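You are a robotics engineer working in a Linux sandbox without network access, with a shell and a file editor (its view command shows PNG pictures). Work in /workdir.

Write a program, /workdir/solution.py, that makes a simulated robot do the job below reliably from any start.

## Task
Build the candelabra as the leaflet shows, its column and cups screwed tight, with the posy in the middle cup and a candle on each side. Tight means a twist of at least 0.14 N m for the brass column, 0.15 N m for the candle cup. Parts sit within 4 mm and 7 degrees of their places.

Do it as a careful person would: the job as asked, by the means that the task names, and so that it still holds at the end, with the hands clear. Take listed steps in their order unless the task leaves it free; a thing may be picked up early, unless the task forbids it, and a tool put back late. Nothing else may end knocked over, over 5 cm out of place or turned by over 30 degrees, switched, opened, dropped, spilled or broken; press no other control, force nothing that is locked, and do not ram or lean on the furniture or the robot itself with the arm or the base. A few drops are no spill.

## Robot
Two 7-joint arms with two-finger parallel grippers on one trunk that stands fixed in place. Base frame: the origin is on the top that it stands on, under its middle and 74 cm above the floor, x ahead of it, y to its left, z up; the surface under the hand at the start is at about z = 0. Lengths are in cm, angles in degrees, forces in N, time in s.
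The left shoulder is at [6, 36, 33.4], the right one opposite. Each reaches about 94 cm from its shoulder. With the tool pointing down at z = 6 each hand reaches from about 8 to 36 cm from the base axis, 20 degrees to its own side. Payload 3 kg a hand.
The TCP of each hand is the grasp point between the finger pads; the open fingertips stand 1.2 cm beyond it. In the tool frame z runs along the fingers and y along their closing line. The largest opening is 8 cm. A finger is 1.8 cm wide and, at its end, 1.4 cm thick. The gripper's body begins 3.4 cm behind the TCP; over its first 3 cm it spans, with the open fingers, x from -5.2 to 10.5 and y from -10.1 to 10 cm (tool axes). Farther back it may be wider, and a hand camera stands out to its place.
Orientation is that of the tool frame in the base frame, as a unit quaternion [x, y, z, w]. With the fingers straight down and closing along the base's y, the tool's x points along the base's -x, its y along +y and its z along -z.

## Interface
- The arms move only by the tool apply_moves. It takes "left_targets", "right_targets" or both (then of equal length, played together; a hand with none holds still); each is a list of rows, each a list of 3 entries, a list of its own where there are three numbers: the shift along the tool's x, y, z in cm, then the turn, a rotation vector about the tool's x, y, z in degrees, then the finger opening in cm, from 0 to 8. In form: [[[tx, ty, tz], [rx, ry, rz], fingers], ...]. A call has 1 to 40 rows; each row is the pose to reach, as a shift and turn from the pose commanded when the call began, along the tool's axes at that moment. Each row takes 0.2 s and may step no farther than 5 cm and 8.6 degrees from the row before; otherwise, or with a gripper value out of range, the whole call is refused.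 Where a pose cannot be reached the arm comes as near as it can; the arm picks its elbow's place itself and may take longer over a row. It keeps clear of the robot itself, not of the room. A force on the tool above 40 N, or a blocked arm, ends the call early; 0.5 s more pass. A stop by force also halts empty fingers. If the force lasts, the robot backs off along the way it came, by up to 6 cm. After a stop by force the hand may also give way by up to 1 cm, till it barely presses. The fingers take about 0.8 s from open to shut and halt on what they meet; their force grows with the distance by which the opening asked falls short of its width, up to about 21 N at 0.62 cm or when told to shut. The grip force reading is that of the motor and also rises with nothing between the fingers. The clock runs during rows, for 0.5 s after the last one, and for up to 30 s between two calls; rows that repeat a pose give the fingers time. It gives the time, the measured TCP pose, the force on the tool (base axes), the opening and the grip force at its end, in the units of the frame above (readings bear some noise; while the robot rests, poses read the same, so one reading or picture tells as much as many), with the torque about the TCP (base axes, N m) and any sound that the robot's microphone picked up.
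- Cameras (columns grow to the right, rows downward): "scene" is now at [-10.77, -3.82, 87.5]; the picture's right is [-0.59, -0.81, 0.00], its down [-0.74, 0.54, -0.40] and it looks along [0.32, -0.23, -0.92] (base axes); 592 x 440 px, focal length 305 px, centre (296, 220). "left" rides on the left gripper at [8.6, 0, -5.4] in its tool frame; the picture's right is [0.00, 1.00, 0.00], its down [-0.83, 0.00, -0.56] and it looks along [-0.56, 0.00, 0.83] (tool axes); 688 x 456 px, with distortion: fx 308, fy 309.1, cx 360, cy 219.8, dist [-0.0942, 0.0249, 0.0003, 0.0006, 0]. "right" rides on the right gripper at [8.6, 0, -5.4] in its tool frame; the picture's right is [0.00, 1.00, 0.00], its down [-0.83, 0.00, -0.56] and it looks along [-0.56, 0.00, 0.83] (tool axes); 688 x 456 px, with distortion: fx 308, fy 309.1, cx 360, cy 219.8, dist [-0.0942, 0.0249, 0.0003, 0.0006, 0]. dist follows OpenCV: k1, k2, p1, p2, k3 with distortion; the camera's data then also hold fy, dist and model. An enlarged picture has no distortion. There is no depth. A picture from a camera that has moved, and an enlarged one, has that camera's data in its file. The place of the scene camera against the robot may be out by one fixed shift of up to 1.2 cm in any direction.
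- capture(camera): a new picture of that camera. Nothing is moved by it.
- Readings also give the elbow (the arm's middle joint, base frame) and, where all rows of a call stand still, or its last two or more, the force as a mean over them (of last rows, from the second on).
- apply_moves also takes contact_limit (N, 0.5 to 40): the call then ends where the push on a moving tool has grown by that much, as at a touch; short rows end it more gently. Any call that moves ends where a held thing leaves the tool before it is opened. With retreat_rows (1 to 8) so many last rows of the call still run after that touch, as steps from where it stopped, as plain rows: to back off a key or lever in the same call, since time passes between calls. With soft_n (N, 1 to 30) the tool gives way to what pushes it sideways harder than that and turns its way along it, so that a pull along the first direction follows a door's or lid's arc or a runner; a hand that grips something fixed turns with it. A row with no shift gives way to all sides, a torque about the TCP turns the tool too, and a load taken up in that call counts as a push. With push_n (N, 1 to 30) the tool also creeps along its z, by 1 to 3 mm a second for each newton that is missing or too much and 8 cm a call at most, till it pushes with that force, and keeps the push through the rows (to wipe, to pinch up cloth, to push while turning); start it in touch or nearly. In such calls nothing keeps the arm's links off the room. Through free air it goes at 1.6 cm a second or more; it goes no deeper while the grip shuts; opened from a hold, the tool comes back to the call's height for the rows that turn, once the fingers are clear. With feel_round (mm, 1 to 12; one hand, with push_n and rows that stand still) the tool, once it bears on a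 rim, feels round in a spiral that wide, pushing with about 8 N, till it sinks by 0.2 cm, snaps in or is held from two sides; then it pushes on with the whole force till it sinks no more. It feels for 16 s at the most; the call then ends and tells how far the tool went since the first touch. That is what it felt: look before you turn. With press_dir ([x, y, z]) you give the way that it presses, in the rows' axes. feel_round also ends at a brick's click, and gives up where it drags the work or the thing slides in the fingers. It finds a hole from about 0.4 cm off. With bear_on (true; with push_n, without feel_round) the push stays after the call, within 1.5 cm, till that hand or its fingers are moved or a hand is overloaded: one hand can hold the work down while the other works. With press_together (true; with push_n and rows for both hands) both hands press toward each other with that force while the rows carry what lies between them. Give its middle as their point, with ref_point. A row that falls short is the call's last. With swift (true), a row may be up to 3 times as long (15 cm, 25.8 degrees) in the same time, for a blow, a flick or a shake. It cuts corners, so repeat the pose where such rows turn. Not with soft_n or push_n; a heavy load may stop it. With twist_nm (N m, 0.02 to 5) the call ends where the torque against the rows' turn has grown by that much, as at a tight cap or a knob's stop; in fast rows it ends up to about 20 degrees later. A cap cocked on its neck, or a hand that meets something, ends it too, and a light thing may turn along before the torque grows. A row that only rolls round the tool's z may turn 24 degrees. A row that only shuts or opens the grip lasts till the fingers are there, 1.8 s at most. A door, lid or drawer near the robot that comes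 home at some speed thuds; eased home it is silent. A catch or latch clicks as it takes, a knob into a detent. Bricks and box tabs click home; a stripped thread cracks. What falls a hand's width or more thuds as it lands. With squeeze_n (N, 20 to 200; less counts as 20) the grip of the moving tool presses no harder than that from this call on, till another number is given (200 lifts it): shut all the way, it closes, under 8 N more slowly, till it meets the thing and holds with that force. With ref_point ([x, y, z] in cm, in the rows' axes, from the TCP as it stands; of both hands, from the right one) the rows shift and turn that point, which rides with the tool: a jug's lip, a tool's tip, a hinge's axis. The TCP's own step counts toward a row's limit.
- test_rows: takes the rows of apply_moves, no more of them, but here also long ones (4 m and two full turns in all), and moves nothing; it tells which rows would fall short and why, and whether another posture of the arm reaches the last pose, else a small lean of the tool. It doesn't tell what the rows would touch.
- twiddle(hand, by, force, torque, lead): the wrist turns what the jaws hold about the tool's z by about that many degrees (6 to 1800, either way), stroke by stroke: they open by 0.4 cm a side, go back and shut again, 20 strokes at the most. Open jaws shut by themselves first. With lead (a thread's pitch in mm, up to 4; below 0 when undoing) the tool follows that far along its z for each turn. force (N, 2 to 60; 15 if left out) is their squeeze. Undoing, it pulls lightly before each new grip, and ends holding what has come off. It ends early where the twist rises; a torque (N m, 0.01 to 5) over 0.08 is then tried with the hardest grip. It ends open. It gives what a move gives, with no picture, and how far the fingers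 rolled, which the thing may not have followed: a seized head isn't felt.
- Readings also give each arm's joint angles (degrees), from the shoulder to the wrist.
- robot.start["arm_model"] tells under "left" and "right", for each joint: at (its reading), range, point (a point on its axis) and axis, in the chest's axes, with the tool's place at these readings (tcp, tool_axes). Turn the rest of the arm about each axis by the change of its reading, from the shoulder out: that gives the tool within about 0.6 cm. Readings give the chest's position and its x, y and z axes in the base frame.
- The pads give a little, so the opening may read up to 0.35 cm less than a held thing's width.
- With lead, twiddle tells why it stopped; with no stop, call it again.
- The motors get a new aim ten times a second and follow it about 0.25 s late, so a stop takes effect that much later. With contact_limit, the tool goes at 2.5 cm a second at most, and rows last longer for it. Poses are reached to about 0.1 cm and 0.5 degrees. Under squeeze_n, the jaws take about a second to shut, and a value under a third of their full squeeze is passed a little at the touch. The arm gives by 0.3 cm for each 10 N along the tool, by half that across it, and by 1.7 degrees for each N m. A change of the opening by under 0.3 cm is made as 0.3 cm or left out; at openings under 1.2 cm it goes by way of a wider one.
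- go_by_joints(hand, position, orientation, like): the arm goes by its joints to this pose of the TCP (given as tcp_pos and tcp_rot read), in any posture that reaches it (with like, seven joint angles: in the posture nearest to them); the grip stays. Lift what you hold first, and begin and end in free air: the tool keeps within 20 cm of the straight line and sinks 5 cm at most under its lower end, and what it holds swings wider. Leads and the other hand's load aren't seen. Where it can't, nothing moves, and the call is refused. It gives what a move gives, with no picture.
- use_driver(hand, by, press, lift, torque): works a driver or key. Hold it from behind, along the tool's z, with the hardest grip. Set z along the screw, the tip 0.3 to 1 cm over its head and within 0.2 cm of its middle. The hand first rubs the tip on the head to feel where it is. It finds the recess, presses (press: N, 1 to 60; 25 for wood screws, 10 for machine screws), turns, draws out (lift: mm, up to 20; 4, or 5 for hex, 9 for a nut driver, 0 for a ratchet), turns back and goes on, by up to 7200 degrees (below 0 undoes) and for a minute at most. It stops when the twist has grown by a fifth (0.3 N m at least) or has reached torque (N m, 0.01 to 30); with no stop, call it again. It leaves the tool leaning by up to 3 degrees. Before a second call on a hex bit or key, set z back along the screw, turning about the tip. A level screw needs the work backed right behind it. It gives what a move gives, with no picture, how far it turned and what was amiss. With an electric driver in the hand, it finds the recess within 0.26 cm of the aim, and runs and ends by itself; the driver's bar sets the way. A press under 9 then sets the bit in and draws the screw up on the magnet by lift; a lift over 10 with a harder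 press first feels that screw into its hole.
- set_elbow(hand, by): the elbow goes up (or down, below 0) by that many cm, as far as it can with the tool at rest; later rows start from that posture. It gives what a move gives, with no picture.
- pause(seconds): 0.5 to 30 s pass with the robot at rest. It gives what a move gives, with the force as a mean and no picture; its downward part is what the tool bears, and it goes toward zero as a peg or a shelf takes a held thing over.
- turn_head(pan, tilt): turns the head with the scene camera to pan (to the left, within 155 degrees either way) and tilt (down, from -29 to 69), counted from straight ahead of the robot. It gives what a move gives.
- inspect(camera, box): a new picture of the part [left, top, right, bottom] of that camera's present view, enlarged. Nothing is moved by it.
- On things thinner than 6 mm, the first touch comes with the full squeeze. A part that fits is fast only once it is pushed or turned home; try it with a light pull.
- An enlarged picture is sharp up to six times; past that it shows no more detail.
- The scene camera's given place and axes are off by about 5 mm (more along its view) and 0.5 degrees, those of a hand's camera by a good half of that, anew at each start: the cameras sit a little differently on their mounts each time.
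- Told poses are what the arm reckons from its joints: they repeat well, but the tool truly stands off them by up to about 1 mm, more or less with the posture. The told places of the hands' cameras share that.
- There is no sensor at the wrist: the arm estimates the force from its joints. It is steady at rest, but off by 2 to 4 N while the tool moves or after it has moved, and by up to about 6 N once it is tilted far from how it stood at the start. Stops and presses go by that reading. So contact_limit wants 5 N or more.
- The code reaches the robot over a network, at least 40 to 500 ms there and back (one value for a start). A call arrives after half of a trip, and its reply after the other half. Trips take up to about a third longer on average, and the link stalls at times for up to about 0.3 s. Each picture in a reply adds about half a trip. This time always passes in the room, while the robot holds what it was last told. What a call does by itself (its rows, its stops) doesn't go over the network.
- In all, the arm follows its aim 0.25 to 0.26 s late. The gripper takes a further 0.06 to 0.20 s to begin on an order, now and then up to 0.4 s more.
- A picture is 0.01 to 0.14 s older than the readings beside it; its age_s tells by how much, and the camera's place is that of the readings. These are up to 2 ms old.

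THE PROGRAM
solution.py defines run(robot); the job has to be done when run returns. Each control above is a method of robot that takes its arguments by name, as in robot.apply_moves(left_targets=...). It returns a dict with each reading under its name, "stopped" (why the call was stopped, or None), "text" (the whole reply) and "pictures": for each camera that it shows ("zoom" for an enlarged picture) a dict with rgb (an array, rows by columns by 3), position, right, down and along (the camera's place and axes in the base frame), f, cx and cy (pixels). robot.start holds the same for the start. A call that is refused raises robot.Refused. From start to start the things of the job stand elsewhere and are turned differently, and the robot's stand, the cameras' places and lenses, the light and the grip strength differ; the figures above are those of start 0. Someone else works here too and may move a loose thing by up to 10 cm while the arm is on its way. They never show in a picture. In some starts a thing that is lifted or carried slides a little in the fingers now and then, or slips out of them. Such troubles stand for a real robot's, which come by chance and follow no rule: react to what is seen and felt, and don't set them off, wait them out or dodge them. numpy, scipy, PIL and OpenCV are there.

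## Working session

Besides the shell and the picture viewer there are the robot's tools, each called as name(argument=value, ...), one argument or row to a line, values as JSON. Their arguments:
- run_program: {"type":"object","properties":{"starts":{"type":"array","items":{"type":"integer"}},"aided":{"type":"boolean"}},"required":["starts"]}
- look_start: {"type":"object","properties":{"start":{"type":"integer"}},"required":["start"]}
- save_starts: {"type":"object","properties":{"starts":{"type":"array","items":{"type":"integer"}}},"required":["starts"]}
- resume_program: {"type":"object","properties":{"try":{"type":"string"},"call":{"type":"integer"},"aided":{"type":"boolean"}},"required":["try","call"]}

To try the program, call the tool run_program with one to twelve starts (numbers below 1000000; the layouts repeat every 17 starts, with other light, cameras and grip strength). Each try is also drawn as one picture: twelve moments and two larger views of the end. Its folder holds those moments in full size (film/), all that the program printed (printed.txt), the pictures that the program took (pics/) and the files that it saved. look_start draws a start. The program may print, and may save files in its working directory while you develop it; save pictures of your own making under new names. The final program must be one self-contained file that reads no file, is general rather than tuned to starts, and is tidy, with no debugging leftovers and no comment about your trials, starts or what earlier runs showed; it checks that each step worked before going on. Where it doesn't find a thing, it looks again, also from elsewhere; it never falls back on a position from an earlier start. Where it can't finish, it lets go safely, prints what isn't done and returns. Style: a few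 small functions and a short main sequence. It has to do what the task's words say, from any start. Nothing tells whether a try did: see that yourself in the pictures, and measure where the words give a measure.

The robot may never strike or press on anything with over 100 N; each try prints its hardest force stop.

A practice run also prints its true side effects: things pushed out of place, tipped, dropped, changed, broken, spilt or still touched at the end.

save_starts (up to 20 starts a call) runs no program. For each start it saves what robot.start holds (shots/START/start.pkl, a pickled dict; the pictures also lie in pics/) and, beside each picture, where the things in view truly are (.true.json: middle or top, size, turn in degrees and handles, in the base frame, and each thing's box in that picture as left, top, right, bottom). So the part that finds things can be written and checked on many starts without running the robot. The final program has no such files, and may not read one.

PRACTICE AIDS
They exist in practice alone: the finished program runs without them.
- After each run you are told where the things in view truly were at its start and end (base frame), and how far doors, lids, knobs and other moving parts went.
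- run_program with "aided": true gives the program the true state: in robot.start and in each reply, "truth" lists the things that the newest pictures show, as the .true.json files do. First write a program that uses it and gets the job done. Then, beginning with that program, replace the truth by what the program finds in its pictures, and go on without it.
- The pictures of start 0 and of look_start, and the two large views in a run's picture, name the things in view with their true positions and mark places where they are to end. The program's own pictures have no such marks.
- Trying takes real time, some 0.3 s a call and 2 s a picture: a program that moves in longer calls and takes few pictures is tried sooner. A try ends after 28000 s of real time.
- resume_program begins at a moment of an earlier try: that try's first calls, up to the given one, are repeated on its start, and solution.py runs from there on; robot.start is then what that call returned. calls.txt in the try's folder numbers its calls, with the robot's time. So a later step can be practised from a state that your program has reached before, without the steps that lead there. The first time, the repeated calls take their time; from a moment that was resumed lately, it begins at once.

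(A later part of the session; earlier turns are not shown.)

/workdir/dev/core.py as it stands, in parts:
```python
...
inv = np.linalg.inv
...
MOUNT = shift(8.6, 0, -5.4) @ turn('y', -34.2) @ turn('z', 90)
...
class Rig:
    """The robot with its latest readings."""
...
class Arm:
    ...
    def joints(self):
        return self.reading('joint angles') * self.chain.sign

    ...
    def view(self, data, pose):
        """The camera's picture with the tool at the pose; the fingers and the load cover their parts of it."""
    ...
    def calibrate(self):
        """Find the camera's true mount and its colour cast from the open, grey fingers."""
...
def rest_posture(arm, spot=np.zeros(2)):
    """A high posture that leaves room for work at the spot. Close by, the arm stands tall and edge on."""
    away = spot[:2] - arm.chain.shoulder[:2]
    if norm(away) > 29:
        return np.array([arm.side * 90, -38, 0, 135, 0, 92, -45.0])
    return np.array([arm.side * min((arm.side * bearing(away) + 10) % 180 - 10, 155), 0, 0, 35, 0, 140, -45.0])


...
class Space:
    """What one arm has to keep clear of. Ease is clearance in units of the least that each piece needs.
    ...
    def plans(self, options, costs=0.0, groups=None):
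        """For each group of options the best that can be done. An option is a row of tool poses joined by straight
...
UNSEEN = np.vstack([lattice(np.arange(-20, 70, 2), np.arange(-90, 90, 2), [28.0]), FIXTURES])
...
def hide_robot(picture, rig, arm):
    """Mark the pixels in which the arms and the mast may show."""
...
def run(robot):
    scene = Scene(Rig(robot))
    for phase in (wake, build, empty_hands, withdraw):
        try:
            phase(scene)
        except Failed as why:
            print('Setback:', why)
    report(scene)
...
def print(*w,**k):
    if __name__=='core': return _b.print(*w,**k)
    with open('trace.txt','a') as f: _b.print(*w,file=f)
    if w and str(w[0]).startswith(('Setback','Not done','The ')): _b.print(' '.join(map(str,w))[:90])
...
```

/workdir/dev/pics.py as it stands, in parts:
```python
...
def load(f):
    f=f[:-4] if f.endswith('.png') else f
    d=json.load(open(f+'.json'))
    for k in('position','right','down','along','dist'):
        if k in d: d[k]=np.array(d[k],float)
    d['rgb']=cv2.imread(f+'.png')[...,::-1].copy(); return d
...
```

run_program(
  starts=[111,112,113,114,115,116,117,118,119,120],
)

```text
start 111: the program ran to its end; ended at 1441 s after 738 calls; force stops 0; side effects: none; picture: runs/041_start111/film.png
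truly, at the start (base frame, cm): candelabra foot middle [23.1, 10.2, 1.7], turned 106.0 degrees; candelabra branch middle [36.0, 1.2, 4.4], turned -107.0 degrees; drip dish middle [22.6, 30.9, 2.2], turned 88.0 degrees; drip dish middle [29.6, 30.6, 2.2], turned 88.0 degrees; drip dish middle [36.5, 30.4, 2.2], turned 88.0 degrees; short dinner candle middle [17.9, -16.2, 7.1], turned 98.0 degrees; short dinner candle middle [24.7, -15.2, 7.1], turned 98.0 degrees; taped posy middle [26.0, -29.6, 1.9], turned -131.0 degrees; candle cup middle [15.7, 23.5, 1.4], turned 92.0 degrees; candle cup middle [29.3, 23.8, 2.5], turned 88.0 degrees; candle cup middle [36.3, 23.6, 2.5], turned 88.0 degrees; red ranunculus middle [35.3, 52.0, 8.7], turned 90.0 degrees; purple rose middle [28.3, 52.0, 8.9], turned 90.0 degrees; white rose middle [31.8, 46.0, 8.9], turned 90.0 degrees; pink dahlia middle [24.8, 46.0, 8.6], turned 90.0 degrees; candelabra leaflet middle [56.4, 11.9, 13.3], turned -88.0 degrees
truly, at the end (base frame, cm): candelabra foot middle [24.6, 14.6, 1.7], turned 62.0 degrees; candelabra branch middle [24.6, 14.6, 11.0], turned -163.0 degrees; drip dish middle [31.9, 23.5, 3.1], turned -141.0 degrees; drip dish middle [24.5, 14.7, 14.1], turned 86.0 degrees; drip dish middle [16.1, 12.0, 14.0], turned 117.0 degrees; short dinner candle middle [17.9, -16.2, 7.1], turned 98.0 degrees; short dinner candle middle [24.7, -15.2, 7.1], turned 98.0 degrees; taped posy middle [26.0, -29.6, 1.9], turned -131.0 degrees; brass column middle [24.6, 14.6, 6.1], turned 47.0 degrees; candle cup middle [15.7, 23.5, 1.4], turned 92.0 degrees; candle cup middle [29.3, 23.8, 2.5], turned 88.0 degrees; candle cup middle [36.3, 23.6, 2.5], turned 88.0 degrees; yellow ranunculus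 middle [21.3, 52.0, 8.6], turned 90.0 degrees; purple rose middle [28.3, 52.0, 8.9], turned 90.0 degrees; pink dahlia middle [24.8, 46.0, 8.6], turned 90.0 degrees
truly, parts that move: brown carton left wall turns from 90 (shut) to 0 (open) degrees: 2 at the start, 2 to 2 on the way, 2 at the end; brown carton left top flap turns from 90 (shut) to 0 (open) degrees: 0 at the start, 0 to 0 on the way, 0 at the end; brown carton left bottom flap turns from 90 (shut) to 0 (open) degrees: 0 at the start, 0 to 0 on the way, 0 at the end
67 s: pushing the column with the right hand
Setback: the column is not where it was seen
172 s: moving the column with the left hand
Setback: the column slipped from the fingers
278 s: moving the column with the right hand
332 s: fitting the column with the right hand
522 s: fitting the branch with the right hand
553 s: fitting the dish with the right hand
593 s: fitting the dish with the right hand
639 s: fitting the dish with the right hand
Setback: the dish slipped from the fingers
730 s: fitting the dish with the left hand
Setback: the dish is not where it was seen
836 s: fitting the dish with the left hand
Setback: the dish is not where it was seen
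949 s: fitting the dish with the right hand
Setback: the dish is not where it was seen
1062 s: fitting the dish with the right hand
Setback: the dish is not where it was seen
1165 s: fitting the dish with the left hand
Setback: the dish is not where it was seen
1269 s: fitting the dish with the left hand
Setback: the dish is not where it was seen
1376 s: fitting the dish with the right hand
Setback: the dish is not where it was seen
Not done: a dish is not in place; a cup is not in place; a cup is not in place; a cup is not in place; a posy is not in place; a candle is not in place; a candle is not in place

start 112: the program ran to its end; ended at 1542 s after 944 calls; force stops 0; side effects: none; picture: runs/041_start112/film.png
truly, at the start (base frame, cm): candelabra foot middle [23.5, 6.8, 1.7], turned -176.0 degrees; candelabra branch middle [36.1, 5.9, 4.4], turned -93.0 degrees; drip dish middle [25.7, 30.2, 2.2], turned 88.0 degrees; drip dish middle [32.7, 30.0, 2.2], turned 88.0 degrees; drip dish middle [39.7, 29.8, 2.2], turned 88.0 degrees; short dinner candle middle [30.9, -15.0, 7.1], turned 92.0 degrees; short dinner candle middle [37.7, -14.7, 7.1], turned 92.0 degrees; taped posy middle [9.2, 4.9, 1.9], turned 94.0 degrees; brass column middle [10.7, -6.4, 1.4], turned -172.0 degrees; candle cup middle [9.6, 23.0, 1.7], turned 31.0 degrees; candle cup middle [31.2, 23.1, 2.5], turned 65.0 degrees; candle cup middle [39.5, 23.0, 2.5], turned 88.0 degrees; red ranunculus middle [35.4, 52.0, 8.7], turned 90.0 degrees; white rose middle [31.8, 46.0, 8.9], turned 90.0 degrees; candelabra leaflet middle [57.4, 7.9, 13.3], turned -97.0 degrees; purple rose middle [28.3, 52.0, 8.9], turned 90.0 degrees
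truly, at the end (base frame, cm): candelabra foot middle [24.2, 6.8, 1.7], turned 179.0 degrees; candelabra branch middle [24.2, 6.8, 11.0], turned -114.0 degrees; drip dish middle [27.6, 14.7, 14.0], turned 66.0 degrees; drip dish middle [20.7, -1.2, 14.0], turned 50.0 degrees; drip dish middle [24.1, 6.8, 14.0], turned 65.0 degrees; short dinner candle middle [27.7, 14.8, 21.1], turned 39.0 degrees; short dinner candle middle [20.7, -1.3, 21.1], turned -5.0 degrees; taped posy middle [24.2, 6.7, 19.6], turned -64.0 degrees; brass column middle [24.2, 6.8, 6.1], turned -175.0 degrees; candle cup middle [24.2, 6.8, 15.5], turned 174.0 degrees; candle cup middle [27.7, 14.8, 15.5], turned 78.0 degrees; candle cup middle [20.7, -1.3, 15.5], turned 55.0 degrees; yellow ranunculus middle [21.4, 52.0, 8.6], turned 90.0 degrees; purple rose middle [28.3, 52.0, 8.9], turned 90.0 degrees; pink dahlia middle [24.9, 46.0, 8.6], turned 90.0 degrees
truly, parts that move: brown carton left top flap turns from 90 (shut) to 0 (open) degrees: 0 at the start, 0 to 0 on the way, 0 at the end
67 s: moving the column with the left hand
132 s: moving the column with the right hand
188 s: fitting the column with the left hand
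371 s: fitting the branch with the right hand
411 s: fitting the dish with the left hand
461 s: fitting the dish with the left hand
500 s: fitting the dish with the right hand
570 s: fitting the cup with the left hand
747 s: fitting the cup with the right hand
925 s: moving the cup with the left hand
984 s: fitting the cup with the right hand
1182 s: moving the posy with the right hand
Setback: the posy could not be gripped
1274 s: moving the posy with the left hand
1340 s: fitting the posy with the left hand
1389 s: fitting the candle with the left hand
1424 s: fitting the candle with the left hand
The candelabra is built.

start 113: the program ran to its end; ended at 1838 s after 1009 calls; force stops 1, the hardest at 40 N; side effects: none; picture: runs/041_start113/film.png
truly, at the start (base frame, cm): candelabra foot middle [15.3, 1.7, 1.7], turned -13.0 degrees; candelabra branch middle [35.9, -0.9, 4.4], turned -124.0 degrees; drip dish middle [21.7, 37.0, 2.2], turned 74.0 degrees; drip dish middle [28.4, 35.1, 2.2], turned 74.0 degrees; drip dish middle [35.2, 33.1, 2.2], turned 74.0 degrees; short dinner candle middle [25.6, -17.1, 7.1], turned 76.0 degrees; short dinner candle middle [32.2, -18.8, 7.1], turned 76.0 degrees; taped posy middle [12.0, -16.5, 1.9], turned 167.0 degrees; brass column middle [13.0, 15.0, 1.4], turned 60.0 degrees; candle cup middle [19.8, 30.5, 2.5], turned 74.0 degrees; candle cup middle [25.7, 27.8, 2.5], turned 163.0 degrees; candle cup middle [34.9, 26.1, 2.5], turned -97.0 degrees; red ranunculus middle [35.4, 52.0, 8.7], turned 90.0 degrees; white rose middle [31.8, 46.0, 8.9], turned 90.0 degrees; purple rose middle [28.3, 52.0, 8.9], turned 90.0 degrees; candelabra leaflet middle [55.8, 8.3, 13.3], turned -92.0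 degrees
truly, at the end (base frame, cm): candelabra foot middle [28.0, 3.9, 1.7], turned 22.0 degrees; candelabra branch middle [28.0, 3.9, 11.0], turned -150.0 degrees; drip dish middle [35.6, 8.2, 14.0], turned -125.0 degrees; drip dish middle [20.4, -0.6, 14.0], turned 44.0 degrees; drip dish middle [28.1, 3.8, 14.0], turned 44.0 degrees; short dinner candle middle [35.7, 8.3, 21.1], turned 20.0 degrees; short dinner candle middle [20.4, -0.6, 21.1], turned -38.0 degrees; taped posy middle [28.0, 3.9, 19.6], turned 179.0 degrees; brass column middle [28.0, 3.9, 6.1], turned 155.0 degrees; candle cup middle [28.0, 3.9, 15.5], turned -19.0 degrees; candle cup middle [35.6, 8.3, 15.5], turned 111.0 degrees; candle cup middle [20.4, -0.6, 15.5], turned 107.0 degrees; yellow ranunculus middle [21.4, 52.0, 8.6], turned 90.0 degrees; purple rose middle [28.3, 52.0, 8.9], turned 90.0 degrees; pink dahlia middle [24.9, 46.0, 8.6], turned 90.0 degrees
truly, parts that move: brown carton left wall turns from 90 (shut) to 0 (open) degrees: 2 at the start, 2 to 2 on the way, 2 at the end; brown carton left top flap turns from 90 (shut) to 0 (open) degrees: 0 at the start, 0 to 0 on the way, 0 at the end; brown carton left bottom flap turns from 90 (shut) to 0 (open) degrees: 0 at the start, 0 to 0 on the way, 0 at the end
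73 s: fitting the foot with the right hand
129 s: moving the column with the right hand
Setback: the column slipped from the fingers
231 s: moving the column with the left hand
Setback: the column slipped from the fingers
340 s: moving the column with the right hand
399 s: fitting the column with the right hand
569 s: fitting the branch with the right hand
599 s: fitting the dish with the left hand
656 s: fitting the dish with the left hand
698 s: moving the cup with the right hand
779 s: moving the dish with the right hand
862 s: fitting the dish with the right hand
907 s: fitting the cup with the right hand
Setback: the cup is not where it was seen
1008 s: fitting the cup with the left hand
1190 s: fitting the cup with the right hand
1391 s: fitting the cup with the right hand
1604 s: fitting the posy with the left hand
1664 s: fitting the candle with the left hand
1724 s: fitting the candle with the left hand
The candelabra is built.

start 114: the program ran to its end; ended at 1620 s after 961 calls; force stops 0; side effects: none; picture: runs/041_start114/film.png
truly, at the start (base frame, cm): candelabra foot middle [22.2, -3.1, 1.7], turned 96.0 degrees; candelabra branch middle [41.0, -11.8, 3.5], turned -82.0 degrees; drip dish middle [23.8, 26.4, 2.2], turned 94.0 degrees; drip dish middle [30.8, 26.8, 2.2], turned 94.0 degrees; drip dish middle [37.8, 27.2, 2.2], turned 94.0 degrees; short dinner candle middle [19.9, -19.1, 7.1], turned 79.0 degrees; short dinner candle middle [26.6, -20.5, 7.1], turned 79.0 degrees; taped posy middle [21.4, -36.0, 1.9], turned -89.0 degrees; brass column middle [11.5, 10.8, 1.4], turned 176.0 degrees; candle cup middle [24.3, 19.6, 2.5], turned 94.0 degrees; candle cup middle [28.4, 8.0, 1.7], turned -180.0 degrees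; candle cup middle [38.2, 20.5, 2.5], turned 94.0 degrees; candelabra leaflet middle [57.3, -12.7, 13.3], turned -88.0 degrees; red ranunculus middle [35.4, 42.0, 8.7], turned 90.0 degrees; white rose middle [31.8, 36.0, 8.9], turned 90.0 degrees; purple rose middle [28.3, 42.0, 8.9], turned 90.0 degrees
truly, at the end (base frame, cm): candelabra foot middle [22.0, -2.7, 1.7], turned 90.0 degrees; candelabra branch middle [22.0, -2.7, 11.0], turned -62.0 degrees; drip dish middle [17.9, 4.9, 14.0], turned -179.0 degrees; drip dish middle [26.2, -10.4, 14.0], turned 47.0 degrees; drip dish middle [22.0, -2.7, 14.0], turned 137.0 degrees; short dinner candle middle [17.9, 5.0, 21.1], turned -117.0 degrees; short dinner candle middle [26.2, -10.5, 21.1], turned 122.0 degrees; taped posy middle [22.1, -2.8, 19.6], turned -28.0 degrees; brass column middle [22.0, -2.7, 6.1], turned 73.0 degrees; candle cup middle [17.9, 5.0, 15.5], turned 104.0 degrees; candle cup middle [26.2, -10.5, 15.5], turned -81.0 degrees; candle cup middle [22.0, -2.7, 15.5], turned 53.0 degrees; yellow ranunculus middle [21.4, 42.0, 8.6], turned 90.0 degrees
72 s: moving the column with the right hand
150 s: moving the column with the right hand
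Setback: the column slipped from the fingers
245 s: moving the column with the left hand
312 s: fitting the column with the left hand
535 s: fitting the branch with the left hand
570 s: fitting the dish with the left hand
614 s: fitting the dish with the left hand
654 s: fitting the dish with the right hand
722 s: fitting the cup with the left hand
899 s: fitting the cup with the right hand
1082 s: fitting the cup with the left hand
1288 s: fitting the posy with the left hand
Setback: no clear way for the left arm
1361 s: fitting the posy with the right hand
1423 s: fitting the candle with the right hand
1460 s: fitting the candle with the left hand
The candelabra is built.

start 115: the program ran to its end; ended at 1604 s after 943 calls; force stops 0; side effects: none; picture: runs/041_start115/film.png
truly, at the start (base frame, cm): candelabra foot middle [24.8, -2.1, 1.7], turned -92.0 degrees; candelabra branch middle [41.5, 0.9, 1.3], turned -91.0 degrees; drip dish middle [21.7, 32.5, 2.2], turned 90.0 degrees; drip dish middle [28.7, 32.5, 2.2], turned 90.0 degrees; drip dish middle [35.7, 32.5, 2.2], turned 90.0 degrees; short dinner candle middle [31.0, -20.3, 7.1], turned 100.0 degrees; short dinner candle middle [37.7, -19.1, 7.1], turned 100.0 degrees; taped posy middle [6.0, -17.1, 1.9], turned -154.0 degrees; brass column middle [23.7, 13.7, 1.4], turned 107.0 degrees; candle cup middle [7.3, 22.2, 1.7], turned 167.0 degrees; candle cup middle [34.8, 16.7, 1.7], turned -98.0 degrees; candle cup middle [39.8, 21.9, 1.7], turned 30.0 degrees; candelabra leaflet middle [54.4, -1.2, 13.3], turned -91.0 degrees; red ranunculus middle [35.4, 52.0, 8.7], turned 90.0 degrees; white rose middle [31.8, 46.0, 8.9], turned 90.0 degrees; purple rose middle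 [28.3, 52.0, 8.9], turned 90.0 degrees
truly, at the end (base frame, cm): candelabra foot middle [26.1, -0.5, 1.7], turned -107.0 degrees; candelabra branch middle [26.1, -0.5, 11.0], turned -85.0 degrees; drip dish middle [25.3, 8.2, 14.0], turned 141.0 degrees; drip dish middle [27.0, -9.2, 14.0], turned 96.0 degrees; drip dish middle [26.2, -0.5, 14.0], turned 51.0 degrees; short dinner candle middle [25.4, 8.3, 21.1], turned 117.0 degrees; short dinner candle middle [26.9, -9.2, 21.1], turned 41.0 degrees; taped posy middle [26.1, -0.6, 19.6], turned -51.0 degrees; brass column middle [26.1, -0.5, 6.1], turned 38.0 degrees; candle cup middle [26.1, -0.5, 15.5], turned 14.0 degrees; candle cup middle [25.3, 8.3, 15.5], turned -107.0 degrees; candle cup middle [26.9, -9.3, 15.5], turned -6.0 degrees; yellow ranunculus middle [21.4, 52.0, 8.6], turned 90.0 degrees; purple rose middle [28.3, 52.0, 8.9], turned 90.0 degrees; pink dahlia middle [24.9, 46.0, 8.6], turned 90.0 degrees
truly, parts that move: brown carton left top flap turns from 90 (shut) to 0 (open) degrees: 0 at the start, 0 to 0 on the way, 0 at the end; brown carton left wall turns from 90 (shut) to 0 (open) degrees: 2 at the start, 2 to 2 on the way, 2 at the end
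77 s: moving the column with the right hand
Setback: the column slipped from the fingers
209 s: moving the column with the right hand
268 s: fitting the column with the left hand
474 s: moving the branch with the left hand
506 s: fitting the branch with the right hand
562 s: fitting the dish with the left hand
621 s: fitting the dish with the left hand
661 s: fitting the dish with the right hand
730 s: fitting the cup with the left hand
902 s: fitting the cup with the right hand
1097 s: moving the cup with the left hand
1153 s: fitting the cup with the right hand
1357 s: fitting the posy with the left hand
1411 s: fitting the candle with the left hand
1454 s: fitting the candle with the right hand
The candelabra is built.

start 116: the program ran to its end; ended at 1626 s after 987 calls; force stops 0; side effects: none; picture: runs/041_start116/film.png
truly, at the start (base frame, cm): candelabra foot middle [16.9, 12.8, 1.7], turned 82.0 degrees; candelabra branch middle [37.0, 2.3, 4.4], turned -96.0 degrees; drip dish middle [22.0, 34.6, 2.2], turned 94.0 degrees; drip dish middle [29.0, 35.1, 2.2], turned 94.0 degrees; drip dish middle [35.9, 35.6, 2.2], turned 94.0 degrees; short dinner candle middle [30.1, -16.1, 7.1], turned 87.0 degrees; short dinner candle middle [36.9, -16.6, 7.1], turned 87.0 degrees; taped posy middle [22.2, -4.5, 1.9], turned -77.0 degrees; brass column middle [2.0, 22.9, 1.4], turned -24.0 degrees; candle cup middle [28.8, 14.3, 1.7], turned -149.0 degrees; candle cup middle [31.5, 22.4, 1.5], turned -176.0 degrees; candle cup middle [37.0, 19.4, 1.7], turned -114.0 degrees; red ranunculus middle [35.3, 52.0, 8.7], turned 90.0 degrees; white rose middle [31.8, 46.0, 8.9], turned 90.0 degrees; purple rose middle [28.3, 52.0, 8.9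], turned 90.0 degrees; pink dahlia middle [24.8, 46.0, 8.6], turned 90.0 degrees
truly, at the end (base frame, cm): candelabra foot middle [28.0, 9.1, 1.7], turned -31.0 degrees; candelabra branch middle [28.0, 9.0, 11.0], turned -36.0 degrees; drip dish middle [20.9, 14.2, 14.0], turned 176.0 degrees; drip dish middle [35.2, 3.9, 14.0], turned 57.0 degrees; drip dish middle [28.0, 9.0, 14.0], turned -121.0 degrees; short dinner candle middle [20.9, 14.2, 21.1], turned 127.0 degrees; short dinner candle middle [35.1, 3.9, 21.1], turned 54.0 degrees; taped posy middle [28.0, 9.0, 19.6], turned -4.0 degrees; brass column middle [28.0, 9.1, 6.1], turned -67.0 degrees; candle cup middle [20.8, 14.2, 15.5], turned -90.0 degrees; candle cup middle [28.0, 9.0, 15.5], turned 2.0 degrees; candle cup middle [35.1, 3.9, 15.5], turned -155.0 degrees; yellow ranunculus middle [21.3, 52.0, 8.6], turned 90.0 degrees; purple rose middle [28.3, 52.0, 8.9], turned 90.0 degrees; pink dahlia middle [24.8, 46.0, 8.6], turned 90.0 degrees
truly, parts that move: brown carton left top flap turns from 90 (shut) to 0 (open) degrees: 0 at the start, 0 to 0 on the way, 0 at the end
66 s: fitting the foot with the right hand
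129 s: moving the column with the right hand
Setback: the column could not be gripped
230 s: moving the column with the left hand
296 s: fitting the column with the right hand
486 s: fitting the branch with the right hand
515 s: fitting the dish with the right hand
552 s: fitting the dish with the left hand
596 s: fitting the dish with the right hand
660 s: fitting the cup with the right hand
826 s: moving the cup with the right hand
859 s: fitting the cup with the right hand
1012 s: moving the cup with the left hand
1059 s: moving the cup with the left hand
1110 s: moving the cup with the right hand
1172 s: fitting the cup with the left hand
1376 s: fitting the posy with the left hand
1434 s: fitting the candle with the left hand
1477 s: fitting the candle with the right hand
The candelabra is built.

start 117: the program ran to its end; ended at 1508 s after 959 calls; force stops 0; side effects: none; picture: runs/041_start117/film.png
truly, at the start (base frame, cm): candelabra foot middle [11.1, 9.5, 1.7], turned -88.0 degrees; candelabra branch middle [17.8, -4.8, 3.5], turned 170.0 degrees; drip dish middle [22.7, 33.3, 2.2], turned 85.0 degrees; drip dish middle [29.7, 32.7, 2.2], turned 85.0 degrees; drip dish middle [36.7, 32.1, 2.2], turned 85.0 degrees; short dinner candle middle [26.2, -15.3, 7.1], turned 97.0 degrees; short dinner candle middle [33.0, -14.5, 7.1], turned 97.0 degrees; taped posy middle [8.0, -21.2, 1.9], turned -147.0 degrees; brass column middle [14.0, 18.8, 1.4], turned -6.0 degrees; candle cup middle [22.2, 26.5, 2.5], turned 85.0 degrees; candle cup middle [27.8, 9.3, 1.7], turned -3.0 degrees; candle cup middle [36.1, 25.4, 2.5], turned 85.0 degrees; candelabra leaflet middle [55.3, 5.6, 13.3], turned -95.0 degrees; red ranunculus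 middle [35.3, 52.0, 8.7], turned 90.0 degrees; white rose middle [31.8, 46.0, 8.9], turned 90.0 degrees; purple rose middle [28.3, 52.0, 8.9], turned 90.0 degrees
truly, at the end (base frame, cm): candelabra foot middle [25.8, 1.8, 1.7], turned 115.0 degrees; candelabra branch middle [25.8, 1.9, 11.0], turned -145.0 degrees; drip dish middle [32.9, 6.9, 14.0], turned 122.0 degrees; drip dish middle [18.7, -3.2, 14.0], turned 49.0 degrees; drip dish middle [25.7, 1.8, 14.0], turned 75.0 degrees; short dinner candle middle [33.0, 6.9, 21.1], turned 71.0 degrees; short dinner candle middle [18.6, -3.2, 21.1], turned 57.0 degrees; taped posy middle [25.8, 1.8, 19.6], turned -51.0 degrees; brass column middle [25.8, 1.8, 6.1], turned -23.0 degrees; candle cup middle [33.0, 6.9, 15.5], turned 52.0 degrees; candle cup middle [25.8, 1.9, 15.5], turned 54.0 degrees; candle cup middle [18.6, -3.2, 15.5], turned 41.0 degrees; yellow ranunculus middle [21.3, 52.0, 8.6], turned 90.0 degrees; purple rose middle [28.3, 52.0, 8.9], turned 90.0 degrees; pink dahlia middle [24.8, 46.0, 8.6], turned 90.0 degrees
truly, parts that move: brown carton left top flap turns from 90 (shut) to 0 (open) degrees: 0 at the start, 0 to 0 on the way, 0 at the end
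72 s: fitting the foot with the right hand
138 s: moving the column with the right hand
180 s: fitting the column with the right hand
344 s: fitting the branch with the right hand
373 s: fitting the dish with the left hand
423 s: fitting the dish with the left hand
463 s: fitting the dish with the right hand
524 s: fitting the cup with the left hand
721 s: fitting the cup with the right hand
898 s: moving the cup with the right hand
Setback: the cup slipped from the fingers
989 s: moving the cup with the right hand
1050 s: fitting the cup with the right hand
1242 s: moving the posy with the left hand
1305 s: fitting the posy with the right hand
1367 s: fitting the candle with the right hand
1398 s: fitting the candle with the right hand
The candelabra is built.

start 118: the program ran to its end; ended at 2182 s after 1230 calls; force stops 0; side effects: none; picture: runs/041_start118/film.png
truly, at the start (base frame, cm): candelabra foot middle [15.3, 0.9, 1.7], turned 114.0 degrees; candelabra branch middle [27.7, 10.3, 1.3], turned -92.0 degrees; drip dish middle [24.7, 36.7, 2.2], turned 71.0 degrees; drip dish middle [31.3, 34.4, 2.2], turned 71.0 degrees; drip dish middle [37.9, 32.0, 2.2], turned 71.0 degrees; short dinner candle middle [32.0, -17.6, 7.1], turned 87.0 degrees; short dinner candle middle [38.8, -18.0, 7.1], turned 87.0 degrees; taped posy middle [8.8, -12.4, 1.9], turned -69.0 degrees; brass column middle [2.3, 18.3, 1.4], turned 54.0 degrees; candle cup middle [22.5, 30.3, 2.5], turned 71.0 degrees; candle cup middle [29.1, 27.9, 2.5], turned 71.0 degrees; candle cup middle [35.7, 25.6, 2.5], turned 71.0 degrees; candelabra leaflet middle [55.8, 11.9, 13.3], turned -85.0 degrees; white rose middle [31.8, 46.0, 8.9], turned 90.0 degrees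; red ranunculus middle [35.4, 52.0, 8.7], turned 90.0 degrees; branch holder middle [37.3, 8.4, 1.5], turned -77.0 degrees
truly, at the end (base frame, cm): candelabra foot middle [14.2, 2.0, 1.7], turned 98.0 degrees; candelabra branch middle [14.2, 2.0, 11.0], turned -160.0 degrees; drip dish middle [22.4, 5.0, 14.1], turned 127.0 degrees; drip dish middle [5.9, -0.9, 14.0], turned -25.0 degrees; drip dish middle [14.1, 2.0, 14.0], turned 3.0 degrees; short dinner candle middle [25.2, -51.6, 1.1], turned 70.0 degrees; short dinner candle middle [5.9, -0.9, 21.1], turned 4.0 degrees; taped posy middle [14.1, 2.0, 19.6], turned -95.0 degrees; brass column middle [14.2, 2.0, 6.1], turned 52.0 degrees; candle cup middle [22.4, 5.0, 15.5], turned 30.0 degrees; candle cup middle [5.9, -1.0, 15.5], turned 115.0 degrees; yellow ranunculus middle [21.4, 52.0, 8.6], turned 90.0 degrees; purple rose middle [28.3, 52.0, 8.9], turned 90.0 degrees; pink dahlia middle [24.9, 46.0, 8.6], turned 90.0 degrees
truly, parts that move: brown carton left top flap turns from 90 (shut) to 0 (open) degrees: 0 at the start, 0 to 0 on the way, 0 at the end; brown carton left wall turns from 90 (shut) to 0 (open) degrees: 2 at the start, 2 to 2 on the way, 2 at the end; brown carton left bottom flap turns from 90 (shut) to 0 (open) degrees: 0 at the start, 0 to 0 on the way, 0 at the end
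68 s: moving the column with the left hand
116 s: moving the column with the left hand
216 s: moving the column with the right hand
276 s: fitting the column with the right hand
454 s: fitting the branch with the right hand
490 s: fitting the dish with the left hand
545 s: fitting the dish with the left hand
Setback: the dish slipped from the fingers
620 s: fitting the dish with the left hand
684 s: fitting the dish with the right hand
759 s: fitting the cup with the left hand
985 s: fitting the cup with the right hand
1206 s: fitting the cup with the right hand
1433 s: fitting the posy with the left hand
1487 s: fitting the candle with the left hand
1521 s: fitting the candle with the left hand
Setback: the candle slipped from the fingers
Setback: no way to bring a candle to its place
Setback: no way to bring a candle to its place
Setback: no way to bring a candle to its place
Setback: no way to bring a candle to its place
Setback: no way to bring a candle to its place
Setback: no way to bring a candle to its place
Setback: no way to bring a candle to its place
Setback: no way to bring a candle to its place
Not done: a candle is not in place

start 119: the program ran to its end; ended at 1751 s after 968 calls; force stops 0; side effects: none; picture: runs/041_start119/film.png
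truly, at the start (base frame, cm): candelabra foot middle [24.1, -22.4, 1.7], turned 97.0 degrees; candelabra branch middle [28.1, -38.1, 3.5], turned 5.0 degrees; drip dish middle [10.9, -0.1, 2.2], turned 101.0 degrees; drip dish middle [17.8, 1.2, 2.2], turned 101.0 degrees; drip dish middle [24.7, 2.6, 2.2], turned 101.0 degrees; short dinner candle middle [24.7, -48.6, 7.1], turned 114.0 degrees; short dinner candle middle [31.0, -45.9, 7.1], turned 114.0 degrees; brass column middle [12.5, -16.3, 1.4], turned -42.0 degrees; candle cup middle [12.3, -6.8, 2.5], turned 101.0 degrees; candle cup middle [34.0, -11.7, 1.7], turned -47.0 degrees; candle cup middle [26.0, -4.1, 2.5], turned 101.0 degrees; white rose middle [31.8, 16.0, 8.9], turned 90.0 degrees; candelabra leaflet middle [51.9, -32.8, 13.3], turned -93.0 degrees; red ranunculus middle [35.3, 22.0, 8.7], turned 90.0 degrees; candle holder block middle [24.7, -48.6, 1.5], turned -66.0 degrees; pink dahlia middle [24.9, 16.0, 8.6], turned 90.0 degrees
truly, at the end (base frame, cm): candelabra foot middle [42.7, 4.5, 1.7], turned 73.0 degrees; candelabra branch middle [42.7, 4.5, 11.0], turned 151.0 degrees; drip dish middle [35.1, 8.8, 14.0], turned -32.0 degrees; drip dish middle [42.8, 4.6, 14.0], turned 77.0 degrees; drip dish middle [50.4, 0.2, 14.0], turned 177.0 degrees; short dinner candle middle [35.0, 8.8, 21.1], turned 172.0 degrees; short dinner candle middle [50.4, 0.2, 21.1], turned 46.0 degrees; taped posy middle [42.7, 4.6, 19.6], turned 150.0 degrees; brass column middle [42.7, 4.5, 6.1], turned 136.0 degrees; candle cup middle [42.7, 4.5, 15.5], turned 128.0 degrees; candle cup middle [35.0, 8.8, 15.5], turned -5.0 degrees; candle cup middle [50.4, 0.3, 15.5], turned 157.0 degrees
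82 s: fitting the foot with the left hand
160 s: moving the column with the left hand
210 s: moving the column with the left hand
250 s: fitting the column with the left hand
459 s: pushing the branch with the right hand
523 s: fitting the branch with the left hand
550 s: moving the branch with the right hand
634 s: fitting the branch with the right hand
679 s: fitting the dish with the right hand
790 s: fitting the dish with the right hand
838 s: fitting the dish with the left hand
899 s: fitting the cup with the left hand
1114 s: fitting the cup with the left hand
1287 s: fitting the cup with the left hand
1511 s: fitting the posy with the right hand
1568 s: fitting the candle with the right hand
1622 s: fitting the candle with the right hand
The candelabra is built.

start 120: the program ran to its end; ended at 1885 s after 1060 calls; force stops 0; side effects: none; picture: runs/041_start120/film.png
truly, at the start (base frame, cm): candelabra foot middle [23.7, -38.7, 1.7], turned -13.0 degrees; candelabra branch middle [38.6, -38.0, 4.4], turned -83.0 degrees; drip dish middle [21.7, -7.5, 2.2], turned 90.0 degrees; drip dish middle [28.7, -7.5, 2.2], turned 90.0 degrees; drip dish middle [35.7, -7.5, 2.2], turned 90.0 degrees; short dinner candle middle [31.4, -54.5, 7.1], turned 92.0 degrees; short dinner candle middle [38.1, -54.3, 7.1], turned 92.0 degrees; brass column middle [5.4, -11.8, 1.4], turned -171.0 degrees; candle cup middle [15.7, -17.8, 1.5], turned 94.0 degrees; candle cup middle [30.3, -26.3, 1.7], turned -21.0 degrees; candle cup middle [38.4, -21.3, 1.7], turned -161.0 degrees; branch holder middle [38.6, -38.0, 1.5], turned -83.0 degrees; candelabra leaflet middle [55.7, -27.8, 13.3], turned -96.0 degrees; candle holder block middle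 [31.4, -54.5, 1.5], turned -88.0 degrees; white rose middle [31.8, 6.0, 8.9], turned 90.0 degrees; red ranunculus middle [35.4, 12.0, 8.7], turned 90.0 degrees
truly, at the end (base frame, cm): candelabra foot middle [42.7, 1.9, 1.7], turned -76.0 degrees; candelabra branch middle [42.7, 1.9, 11.0], turned -121.0 degrees; drip dish middle [42.6, 1.9, 14.0], turned 90.0 degrees; drip dish middle [38.2, -5.6, 14.0], turned 149.0 degrees; drip dish middle [47.2, 9.4, 14.0], turned 179.0 degrees; short dinner candle middle [47.3, 9.4, 21.1], turned 84.0 degrees; short dinner candle middle [38.2, -5.6, 21.1], turned 103.0 degrees; taped posy middle [42.7, 1.8, 19.6], turned -100.0 degrees; brass column middle [42.7, 1.9, 6.1], turned 91.0 degrees; candle cup middle [42.7, 1.9, 15.5], turned 163.0 degrees; candle cup middle [47.3, 9.4, 15.5], turned -73.0 degrees; candle cup middle [38.1, -5.7, 15.5], turned -97.0 degrees
76 s: fitting the foot with the left hand
Setback: the foot slipped from the fingers
216 s: fitting the foot with the right hand
285 s: moving the column with the left hand
336 s: moving the column with the left hand
370 s: moving the column with the right hand
428 s: moving the column with the right hand
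463 s: fitting the column with the right hand
633 s: fitting the branch with the right hand
668 s: fitting the dish with the left hand
724 s: fitting the dish with the left hand
765 s: moving the dish with the right hand
820 s: fitting the dish with the right hand
860 s: fitting the cup with the right hand
1036 s: fitting the cup with the left hand
1217 s: moving the cup with the left hand
1240 s: moving the cup with the left hand
1284 s: moving the cup with the right hand
1359 s: fitting the cup with the left hand
1575 s: fitting the posy with the right hand
1625 s: fitting the candle with the right hand
1678 s: fitting the candle with the right hand
The candelabra is built.
```

```bash
cd /workdir && cat > dev/redo.py <<'E'
"rebuild pictures and surveys of a run of the stripped program"
from mock import *
import core
def load_pic(f):
    j=json.load(open(f)); j['rgb']=np.array(Image.open(f[:-4]+'png'))[...,:3]
    C=np.eye(4); C[:3,:3]=np.array([j['right'],j['down'],j['along']]).T; C[:3,3]=j['position']
    C[:3,:3]=Rotation.from_matrix(C[:3,:3]).as_matrix()
    return j,C@inv(MOUNT)
def files(run): return sorted(glob.glob(f'/workdir/runs/{run}/pics/*.json'),key=lambda f:int(f.split('/')[-1].split('_')[0]))
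def times(run): return [float(l.split()[1]) for l in open(f'/workdir/runs/{run}/calls.txt') if l.split()[-1] in('capture','inspect')]
def rig_of(run):
    k=int(run.split('start')[1])%17
    class R: start=pickle.load(open(f'/workdir/shots/{k}/start.pkl','rb'))
    rig=Rig(R); F=[f for f in files(run)]; F=F[len(F)-len(times(run)):]
    for a,fs in zip(rig.arms,(F[:3],F[3:6])):
        it=iter(fs)
        def picture(points=None,a=a,it=it):
            j,T=load_pic(next(it)); return a.view(j,T)
        j,T=load_pic(fs[0]); a.lens=j; a.aim=T; rig.now[a.name+'_tcp_pos']=T[:3,3]; rig.now[a.name+'_tcp_rot']=Rotation.from_matrix(T[:3,:3]).as_quat()
        a.picture=picture; a.calibrate()
    for a in rig.arms: rig.now[a.name+'_joint angles']=rest_posture(a)*a.chain.sign
    return rig,list(zip(times(run),F))
def survey_pics(rig,TF,t0,t1):
    out=[]
    for t,f in TF:
        if t0<t<t1 and 'zoom' not in f:
            a=rig.arms['right' in f.split('/')[-1]]; j,T=load_pic(f); rig.now[a.name+'_finger_gap']=4
            pl=Space(a,UNSEEN[UNSEEN[:,2]>60],margin=0).plans(T[None,None])
            if pl: rig.now[a.name+'_joint angles']=pl[0].joints[0]*a.chain.sign
            p=a.view(j,T); hide_robot(p,rig,a); out.append(p); rig.now[a.name+'_joint angles']=rest_posture(a)*a.chain.sign
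    return out
E
cat > /tmp/r1.py <<'E'
from redo import *
rig,TF=rig_of('041_start111')
L=[(t,f.split('/')[-1]) for t,f in TF if t>640 and 'zoom' in f]; print(L)
rig,TF=rig_of('041_start118'); print([(t,f.split('/')[-1][:-5]) for t,f in TF if 1520<t<1720])
E
./py /tmp/r1.py
```

```text
[    0]   mounts [0.86 0.87 0.73 0.86 0.41 0.76 0.76 0.86 0.72 0.85 0.75 0.86 0.86 0.86 0.71 0.86 0.75 0.88 0.87 0.74 0.86 0.76 0.86 0.87]
[    0]   left mount [ 0.41 -0.03  0.04  0.07 -0.15 -0.15]
[    0]   mounts [0.42 0.85 0.83 0.76 0.84 0.84 0.82 0.85 0.78 0.84 0.84 0.84 0.82 0.83 0.84 0.83 0.82 0.83 0.83 0.84 0.82 0.83 0.83 0.84]
[    0]   right mount [-0.09  0.12  0.21 -0.11  0.02  0.16]
[(652.8, '434_zoom.json'), (765.4, '492_zoom.json'), (872.9, '540_zoom.json'), (983.1, '589_zoom.json'), (1094.3, '640_zoom.json'), (1202.3, '687_zoom.json'), (1304.8, '735_zoom.json'), (1409.8, '783_zoom.json')]
[    0]   mounts [0.61 0.87 0.74 0.67 0.68 0.84 0.87 0.67 0.88 0.87 0.68 0.88 0.87 0.87 0.87 0.68 0.88 0.75 0.75 0.87 0.88 0.89 0.75 0.88]
[    0]   left mount [-0.24 -0.11  0.16  0.03 -0.14 -0.07]
[    0]   mounts [0.82 0.72 0.83 0.84 0.82 0.88 0.74 0.82 0.82 0.82 0.83 0.81 0.83 0.83 0.82 0.82 0.81 0.82 0.82 0.82 0.82 0.83 0.63 0.81]
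[    0]   right mount [-0.23  0.15 -0.63 -0.1   0.07  0.02]
[(1521.5, '981_zoom'), (1530.3, '985_zoom'), (1564.7, '1004_left'), (1571.9, '1008_left'), (1575.5, '1011_left'), (1577.7, '1013_left'), (1580.0, '1015_left'), (1589.7, '1021_right'), (1597.1, '1025_right'), (1600.7, '1028_right'), (1603.0, '1030_right'), (1605.4, '1032_right'), (1637.2, '1040_left'), (1644.8, '1045_left'), (1648.2, '1048_left'), (1651.0, '1050_left'), (1653.7, '1052_left'), (1664.8, '1058_right'), (1672.2, '1062_right'), (1676.2, '1065_right'), (1678.4, '1067_right'), (1680.4, '1069_right')]
```

```bash
cd /workdir && cat src/d_see.py | sed -n 1,215p
```

```text
# ---------------------------------------------------------------- pictures

def ramp(v, low, high):
    return np.clip((v - low) / (high - low), 0, 1)


class Picture:
    """A picture with its camera's pose and lens; covered marks what the robot itself hides."""

    def __init__(self, data, pose, cast=(0.0, 0.0)):
        self.pose, self.rgb = pose, np.asarray(data['rgb'], np.float32)
        self.focal = np.array([data['f'], data.get('fy', data['f'])])
        self.middle = np.array([data['cx'], data['cy']])
        self.dist = np.array(data.get('dist', np.zeros(5)), float)
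        self.size = np.array(self.rgb.shape[1::-1])
        self.covered = np.zeros(self.rgb.shape[:2], np.uint8)
        log = np.log(cv2.GaussianBlur(self.rgb, (0, 0), 0.6) + 6)
        self.red, self.yellow = log[..., 0] - log[..., 1] - cast[0], log[..., 1] - log[..., 2] - cast[1]

    def likeness(self, colour):
        """From 0 to 1: how much each pixel has the colour."""
        a, b = self.red, self.yellow
        if colour == 'brass':
            return ramp(b - 1.5 * a, 0.08, 0.25) * ramp(a, -0.06, 0.02)
        if colour == 'tape':
            return ramp(-a, 0.08, 0.16) * ramp(b, 0.1, 0.3)
        if colour == 'wax':
            return ramp(a - 0.5 * b, 0.2, 0.32) * ramp(b - 0.4 * a, -0.05, 0.08)
        if colour == 'wood':
            bare = ramp(a + b, 0.3, 0.45) * ramp(-abs(b - 1.5 * a + 0.02), -0.15, -0.09)
            return np.minimum(bare + 0.7 * self.likeness('brass') + 0.7 * self.likeness('wax'), 1)
        if colour == 'flower':
            others = self.likeness('table') + self.likeness('wood') + self.likeness('brass') + self.likeness('wax')
            return cv2.morphologyEx(1 - np.minimum(others, 1), cv2.MORPH_OPEN, np.ones((3, 3)))
        return ramp(-a - b, 0.1, 0.18) * ramp(-a, -0.08, 0)

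    def depth(self, points):
        return (points - self.pose[:3, 3]) @ self.pose[:3, 2]

    def project(self, points):
        p = (points - self.pose[:3, 3]) @ self.pose[:3, :3]
        xy = p[..., :2] / np.maximum(p[..., 2:], 0.5)
        r = np.minimum((xy * xy).sum(-1, keepdims=True), 3.0)
        k1, k2, p1, p2 = self.dist[:4]
        xy = xy * (1 + k1 * r + k2 * r * r + 2 * (xy @ [p2, p1])[..., None].clip(-0.01, 0.01)) + r * [p2, p1]
        return xy * self.focal + self.middle

    def ray(self, pixels):
        K = np.array([[self.focal[0], 0, self.middle[0]], [0, self.focal[1], self.middle[1]], [0, 0, 1]])
        xy = cv2.undistortPoints(np.array(pixels, float).reshape(-1, 1, 2), K, self.dist)[:, 0]
        return np.column_stack([xy, np.ones(len(xy))]) @ self.pose[:3, :3].T

    def on_level(self, pixels, z):
        rays = self.ray(pixels)
        return self.pose[:3, 3] + rays * ((z - self.pose[2, 3]) / np.minimum(rays[:, 2], -0.02))[:, None]

    def shows(self, pixels, border=2):
        inside = ((pixels >= border) & (pixels < self.size - border - 1)).all(-1)
        return inside & (lookup(self.covered, pixels) == 0)

    def paint(self, pieces, mask=None):
        mask = np.zeros_like(self.covered) if mask is None else mask
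        for piece in pieces:
            hull = cv2.convexHull(np.round(self.project(piece).clip(-2e4, 2e4) * 16).astype(np.int32))
            cv2.fillConvexPoly(mask, hull, 1, shift=4)
        return mask


def lookup(image, pixels):
    u = np.round(pixels).astype(int)
    return image[u[..., 1].clip(0, image.shape[0] - 1), u[..., 0].clip(0, image.shape[1] - 1)]


def sample(image, pixels):
    u = pixels.astype(np.float32)
    return cv2.remap(image, u[..., 0], u[..., 1], cv2.INTER_LINEAR, borderMode=cv2.BORDER_REPLICATE)


def edges_of(shape, pose, picture):
    """Points of the shape's outline and of its facing rings, with their normals in the picture."""
    pieces = [carry(pose, piece) for piece in shape.pieces]
    mask = picture.paint(pieces)
    points, normals = [], []

    def walk(loop):
        step = min(0.15, np.ptp(shape.body[:, 0]) / 20) * picture.focal[0] / max(picture.depth(loop).mean(), 1) + 1
        d = np.diff(picture.project(loop), axis=0)
        length = np.r_[0, np.cumsum(norm(d) + 1e-6)]
        s = np.arange(step / 2, length[-1], step)
        k = np.searchsorted(length, s) - 1
        t = ((s - length[k]) / (length[k + 1] - length[k]))[:, None]
        return loop[k] * (1 - t) + loop[k + 1] * t, unit(d[k, ::-1] * [1, -1])

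    for piece in pieces:
        hull = cv2.convexHull(picture.project(piece).astype(np.float32), returnPoints=False)[:, 0]
        p, n = walk(piece[np.append(hull, hull[0])])
        outside = lookup(mask, picture.project(p) + 2.5 * n) == 0
        points.append(p[outside])
        normals.append(n[outside])
    eye = carry(inv(pose), picture.pose[None, :3, 3])[0]
    for x, radius, z, facing in shape.rings:
        if unit(eye - (x, 0, z))[2] * facing > 0.2:
            loop = carry(pose, circle(radius, z) + (x, 0, 0))
            p, n = walk(np.vstack([loop, loop[:1]]))
            points.append(p)
            normals.append(n)
    points, normals = np.vstack(points), np.vstack(normals)
    u, blooms = picture.project(points), picture.paint([carry(pose, piece * [1.2, 1.2, 1]) for piece in shape.blooms])
    seen = picture.shows(u, 4) & (lookup(blooms, u) == 0) & (picture.depth(points) > 4.5)
    return points[seen], normals[seen]


def edge_strength(picture, pixels, normals, offsets):
    """How sharply the colour changes across each edge point, at the offsets (pixels) along its normal."""
    lines = pixels[:, None] + offsets[..., None] * normals[:, None]
    along = normals[:, None, ::-1] * [1, -1]
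    across = 0.8 * normals[:, None]
    change = sum(sample(picture.rgb, lines + t * along + across) - sample(picture.rgb, lines + t * along - across)
                 for t in (-1.5, 0, 1.5)) / 3
    return norm(change) / (sample(picture.rgb, lines).mean(-1) + 40)


def align(views, spread, reach):
    """The change of some parameters that lays model edges on picture edges, and the share of them that fit.

    views: (picture, pixels, normals, pixels per cm, d(offset along the normal) / d(parameter)).
    spread: how far each parameter may be out. reach: how far (cm) the edges are searched.
    """
    t = np.linspace(-reach, reach, 81)
    strength = np.vstack([edge_strength(picture, u, n, scale[:, None] * t) for picture, u, n, scale, _ in views])
    J = np.vstack([slope / scale[:, None] for _, _, _, scale, slope in views]) * spread
    pixel = 1 / np.concatenate([view[3] for view in views])
    rows, worth = np.arange(len(J)), strength / (strength + 0.15)
    worth = worth - worth.mean(1, keepdims=True)
    x, random = np.zeros(len(spread)), np.random.default_rng(0)
    for width in (1.0, 0.5, 0.25, 0.12):
        smooth = ndimage.gaussian_filter1d(worth, 2.5 * width, axis=1)
        tries = np.vstack([x, x + width * random.uniform(-2, 2, (500, len(x)))])
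        score = smooth[rows, np.round((tries @ J.T / reach + 1) * 40).astype(int).clip(0, 80)].mean(1)
        x = tries[np.argmax(score - 0.002 * (tries ** 2).sum(1))]
    for width in (3.0, 2.0, 1.5):
        gate = width * np.maximum(pixel, 0.015)
        k = np.argmax(strength * np.exp(-0.5 * ((t - (J @ x)[:, None]) / gate[:, None]) ** 2), axis=1).clip(3, 77)
        for _ in range(2):
            k = k + np.argmax(strength[rows[:, None], k[:, None] + [-1, 0, 1]], axis=1) - 1
        a, b, c = strength[rows[:, None], k[:, None] + [-1, 0, 1]].T
        found = t[k] + (t[1] - t[0]) * (0.5 * (a - c) / np.minimum(a - 2 * b + c, -1e-6)).clip(-1, 1)
        for _ in range(3):
            weight = ramp(b, 0.04, 0.25) / (1 + (2 * (found - J @ x) / gate) ** 2) ** 2 / (2 * gate) ** 2
            x = np.linalg.solve((J.T * weight) @ J + np.eye(len(x)), (J.T * weight) @ found)
    return x * spread, np.mean((abs(found - J @ x) < gate) & (b > 0.08))


def linearise(picture, points, normals, moved, count):
    """One entry of align's views; moved(x) gives the points after the parameters changed by x."""
    u = picture.project(points)
    slope = [((picture.project(moved(0.01 * e)) - u) * normals).sum(1) / 0.01 for e in np.eye(count)]
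    return picture, u, normals, picture.focal[0] / picture.depth(points), np.column_stack(slope)


def refine(shape, pose, pictures, spread, axes=np.eye(4), reach=0.9):
    """Fit the shape's pose to the pictures' edges. spread: likely error along and about the given axes."""
    quality = 0.0
    for share in (1.0, 0.4):
        views = []
        for picture in pictures:
            points, normals = edges_of(shape, pose, picture)
            if len(points) > 15:
                views.append(linearise(picture, points, normals, lambda x: carry(jog(shape, pose, axes, x), points), 6))
        if not views:
            return pose, 0.0
        x, quality = align(views, share * np.array(spread, float), share * reach)
        pose = jog(shape, pose, axes, x) @ pose
    return pose, quality


def jog(shape, pose, axes, x):
    """The motion for a nudge along and about the given axes, laid through the shape's middle."""
    pivot = axes.copy()
    pivot[:3, 3] = (pose @ shift(z=shape.body[:, 2].mean()))[:3, 3]
    return pivot @ nudge(x) @ inv(pivot)


def search(shape, pose, pictures, spread, axes=np.eye(4)):
    """Like refine, but while the fit is poor it is tried again from round about, and from where the best one lies."""
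    best = refine(shape, pose, pictures, spread, axes)
    for wide in np.tile([(4, 4, 1, 0, 0, 0), (4, 4, 3, 2, 3, 3), (0.7, 0.7, 0.3, 0, 0, 0)], (12, 1)):
        if best[1] < 0.8:
            start = pose if wide[0] > 1 else shift(*(Thing(shape, best[0]).middle - Thing(shape, pose).middle)[:2]) @ pose
            jogged = jog(shape, start, axes, RANDOM.uniform(-wide, wide) * spread) @ start
            fit = refine(shape, jogged, pictures, spread, axes)
            best = fit if fit[1] > best[1] + 0.04 else best
    return best


def slanted(thing, pictures, count):
    """The best fit for a thing that may lie at a slant, on or against something else. A small one may lie any way."""
    shape, fits = thing.shape, []
    levels, span = [0, 0.8, max(thing.cloud[:, 2].min(), 0)], np.ptp(shape.cloud, axis=0).max()
    for swing in (15, 90 if span < 6 else 15, 15, 10, 6):
        starts = [thing.pose, *(pose for pose, _ in fits[:4])]
        for pose in itertools.islice(itertools.cycle(starts), count):
            pose = jog(shape, pose, np.eye(4), RANDOM.normal(0, [0.2, 0.2, 0, swing, swing, min(swing, 150 / span)])) @ pose
            pose = shift(z=RANDOM.choice(levels) - carry(pose, shape.cloud)[:, 2].min()) @ pose
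            fits.append(refine(shape, pose, pictures, [0.25, 0.25, 0.3, 5, 5, 4]))
        fits.sort(key=lambda fit: -fit[1])
        if fits[0][1] > 0.85:
            break
    return fits[0]


MOUNT = shift(8.6, 0, -5.4) @ turn('y', -34.2) @ turn('z', 90)
```

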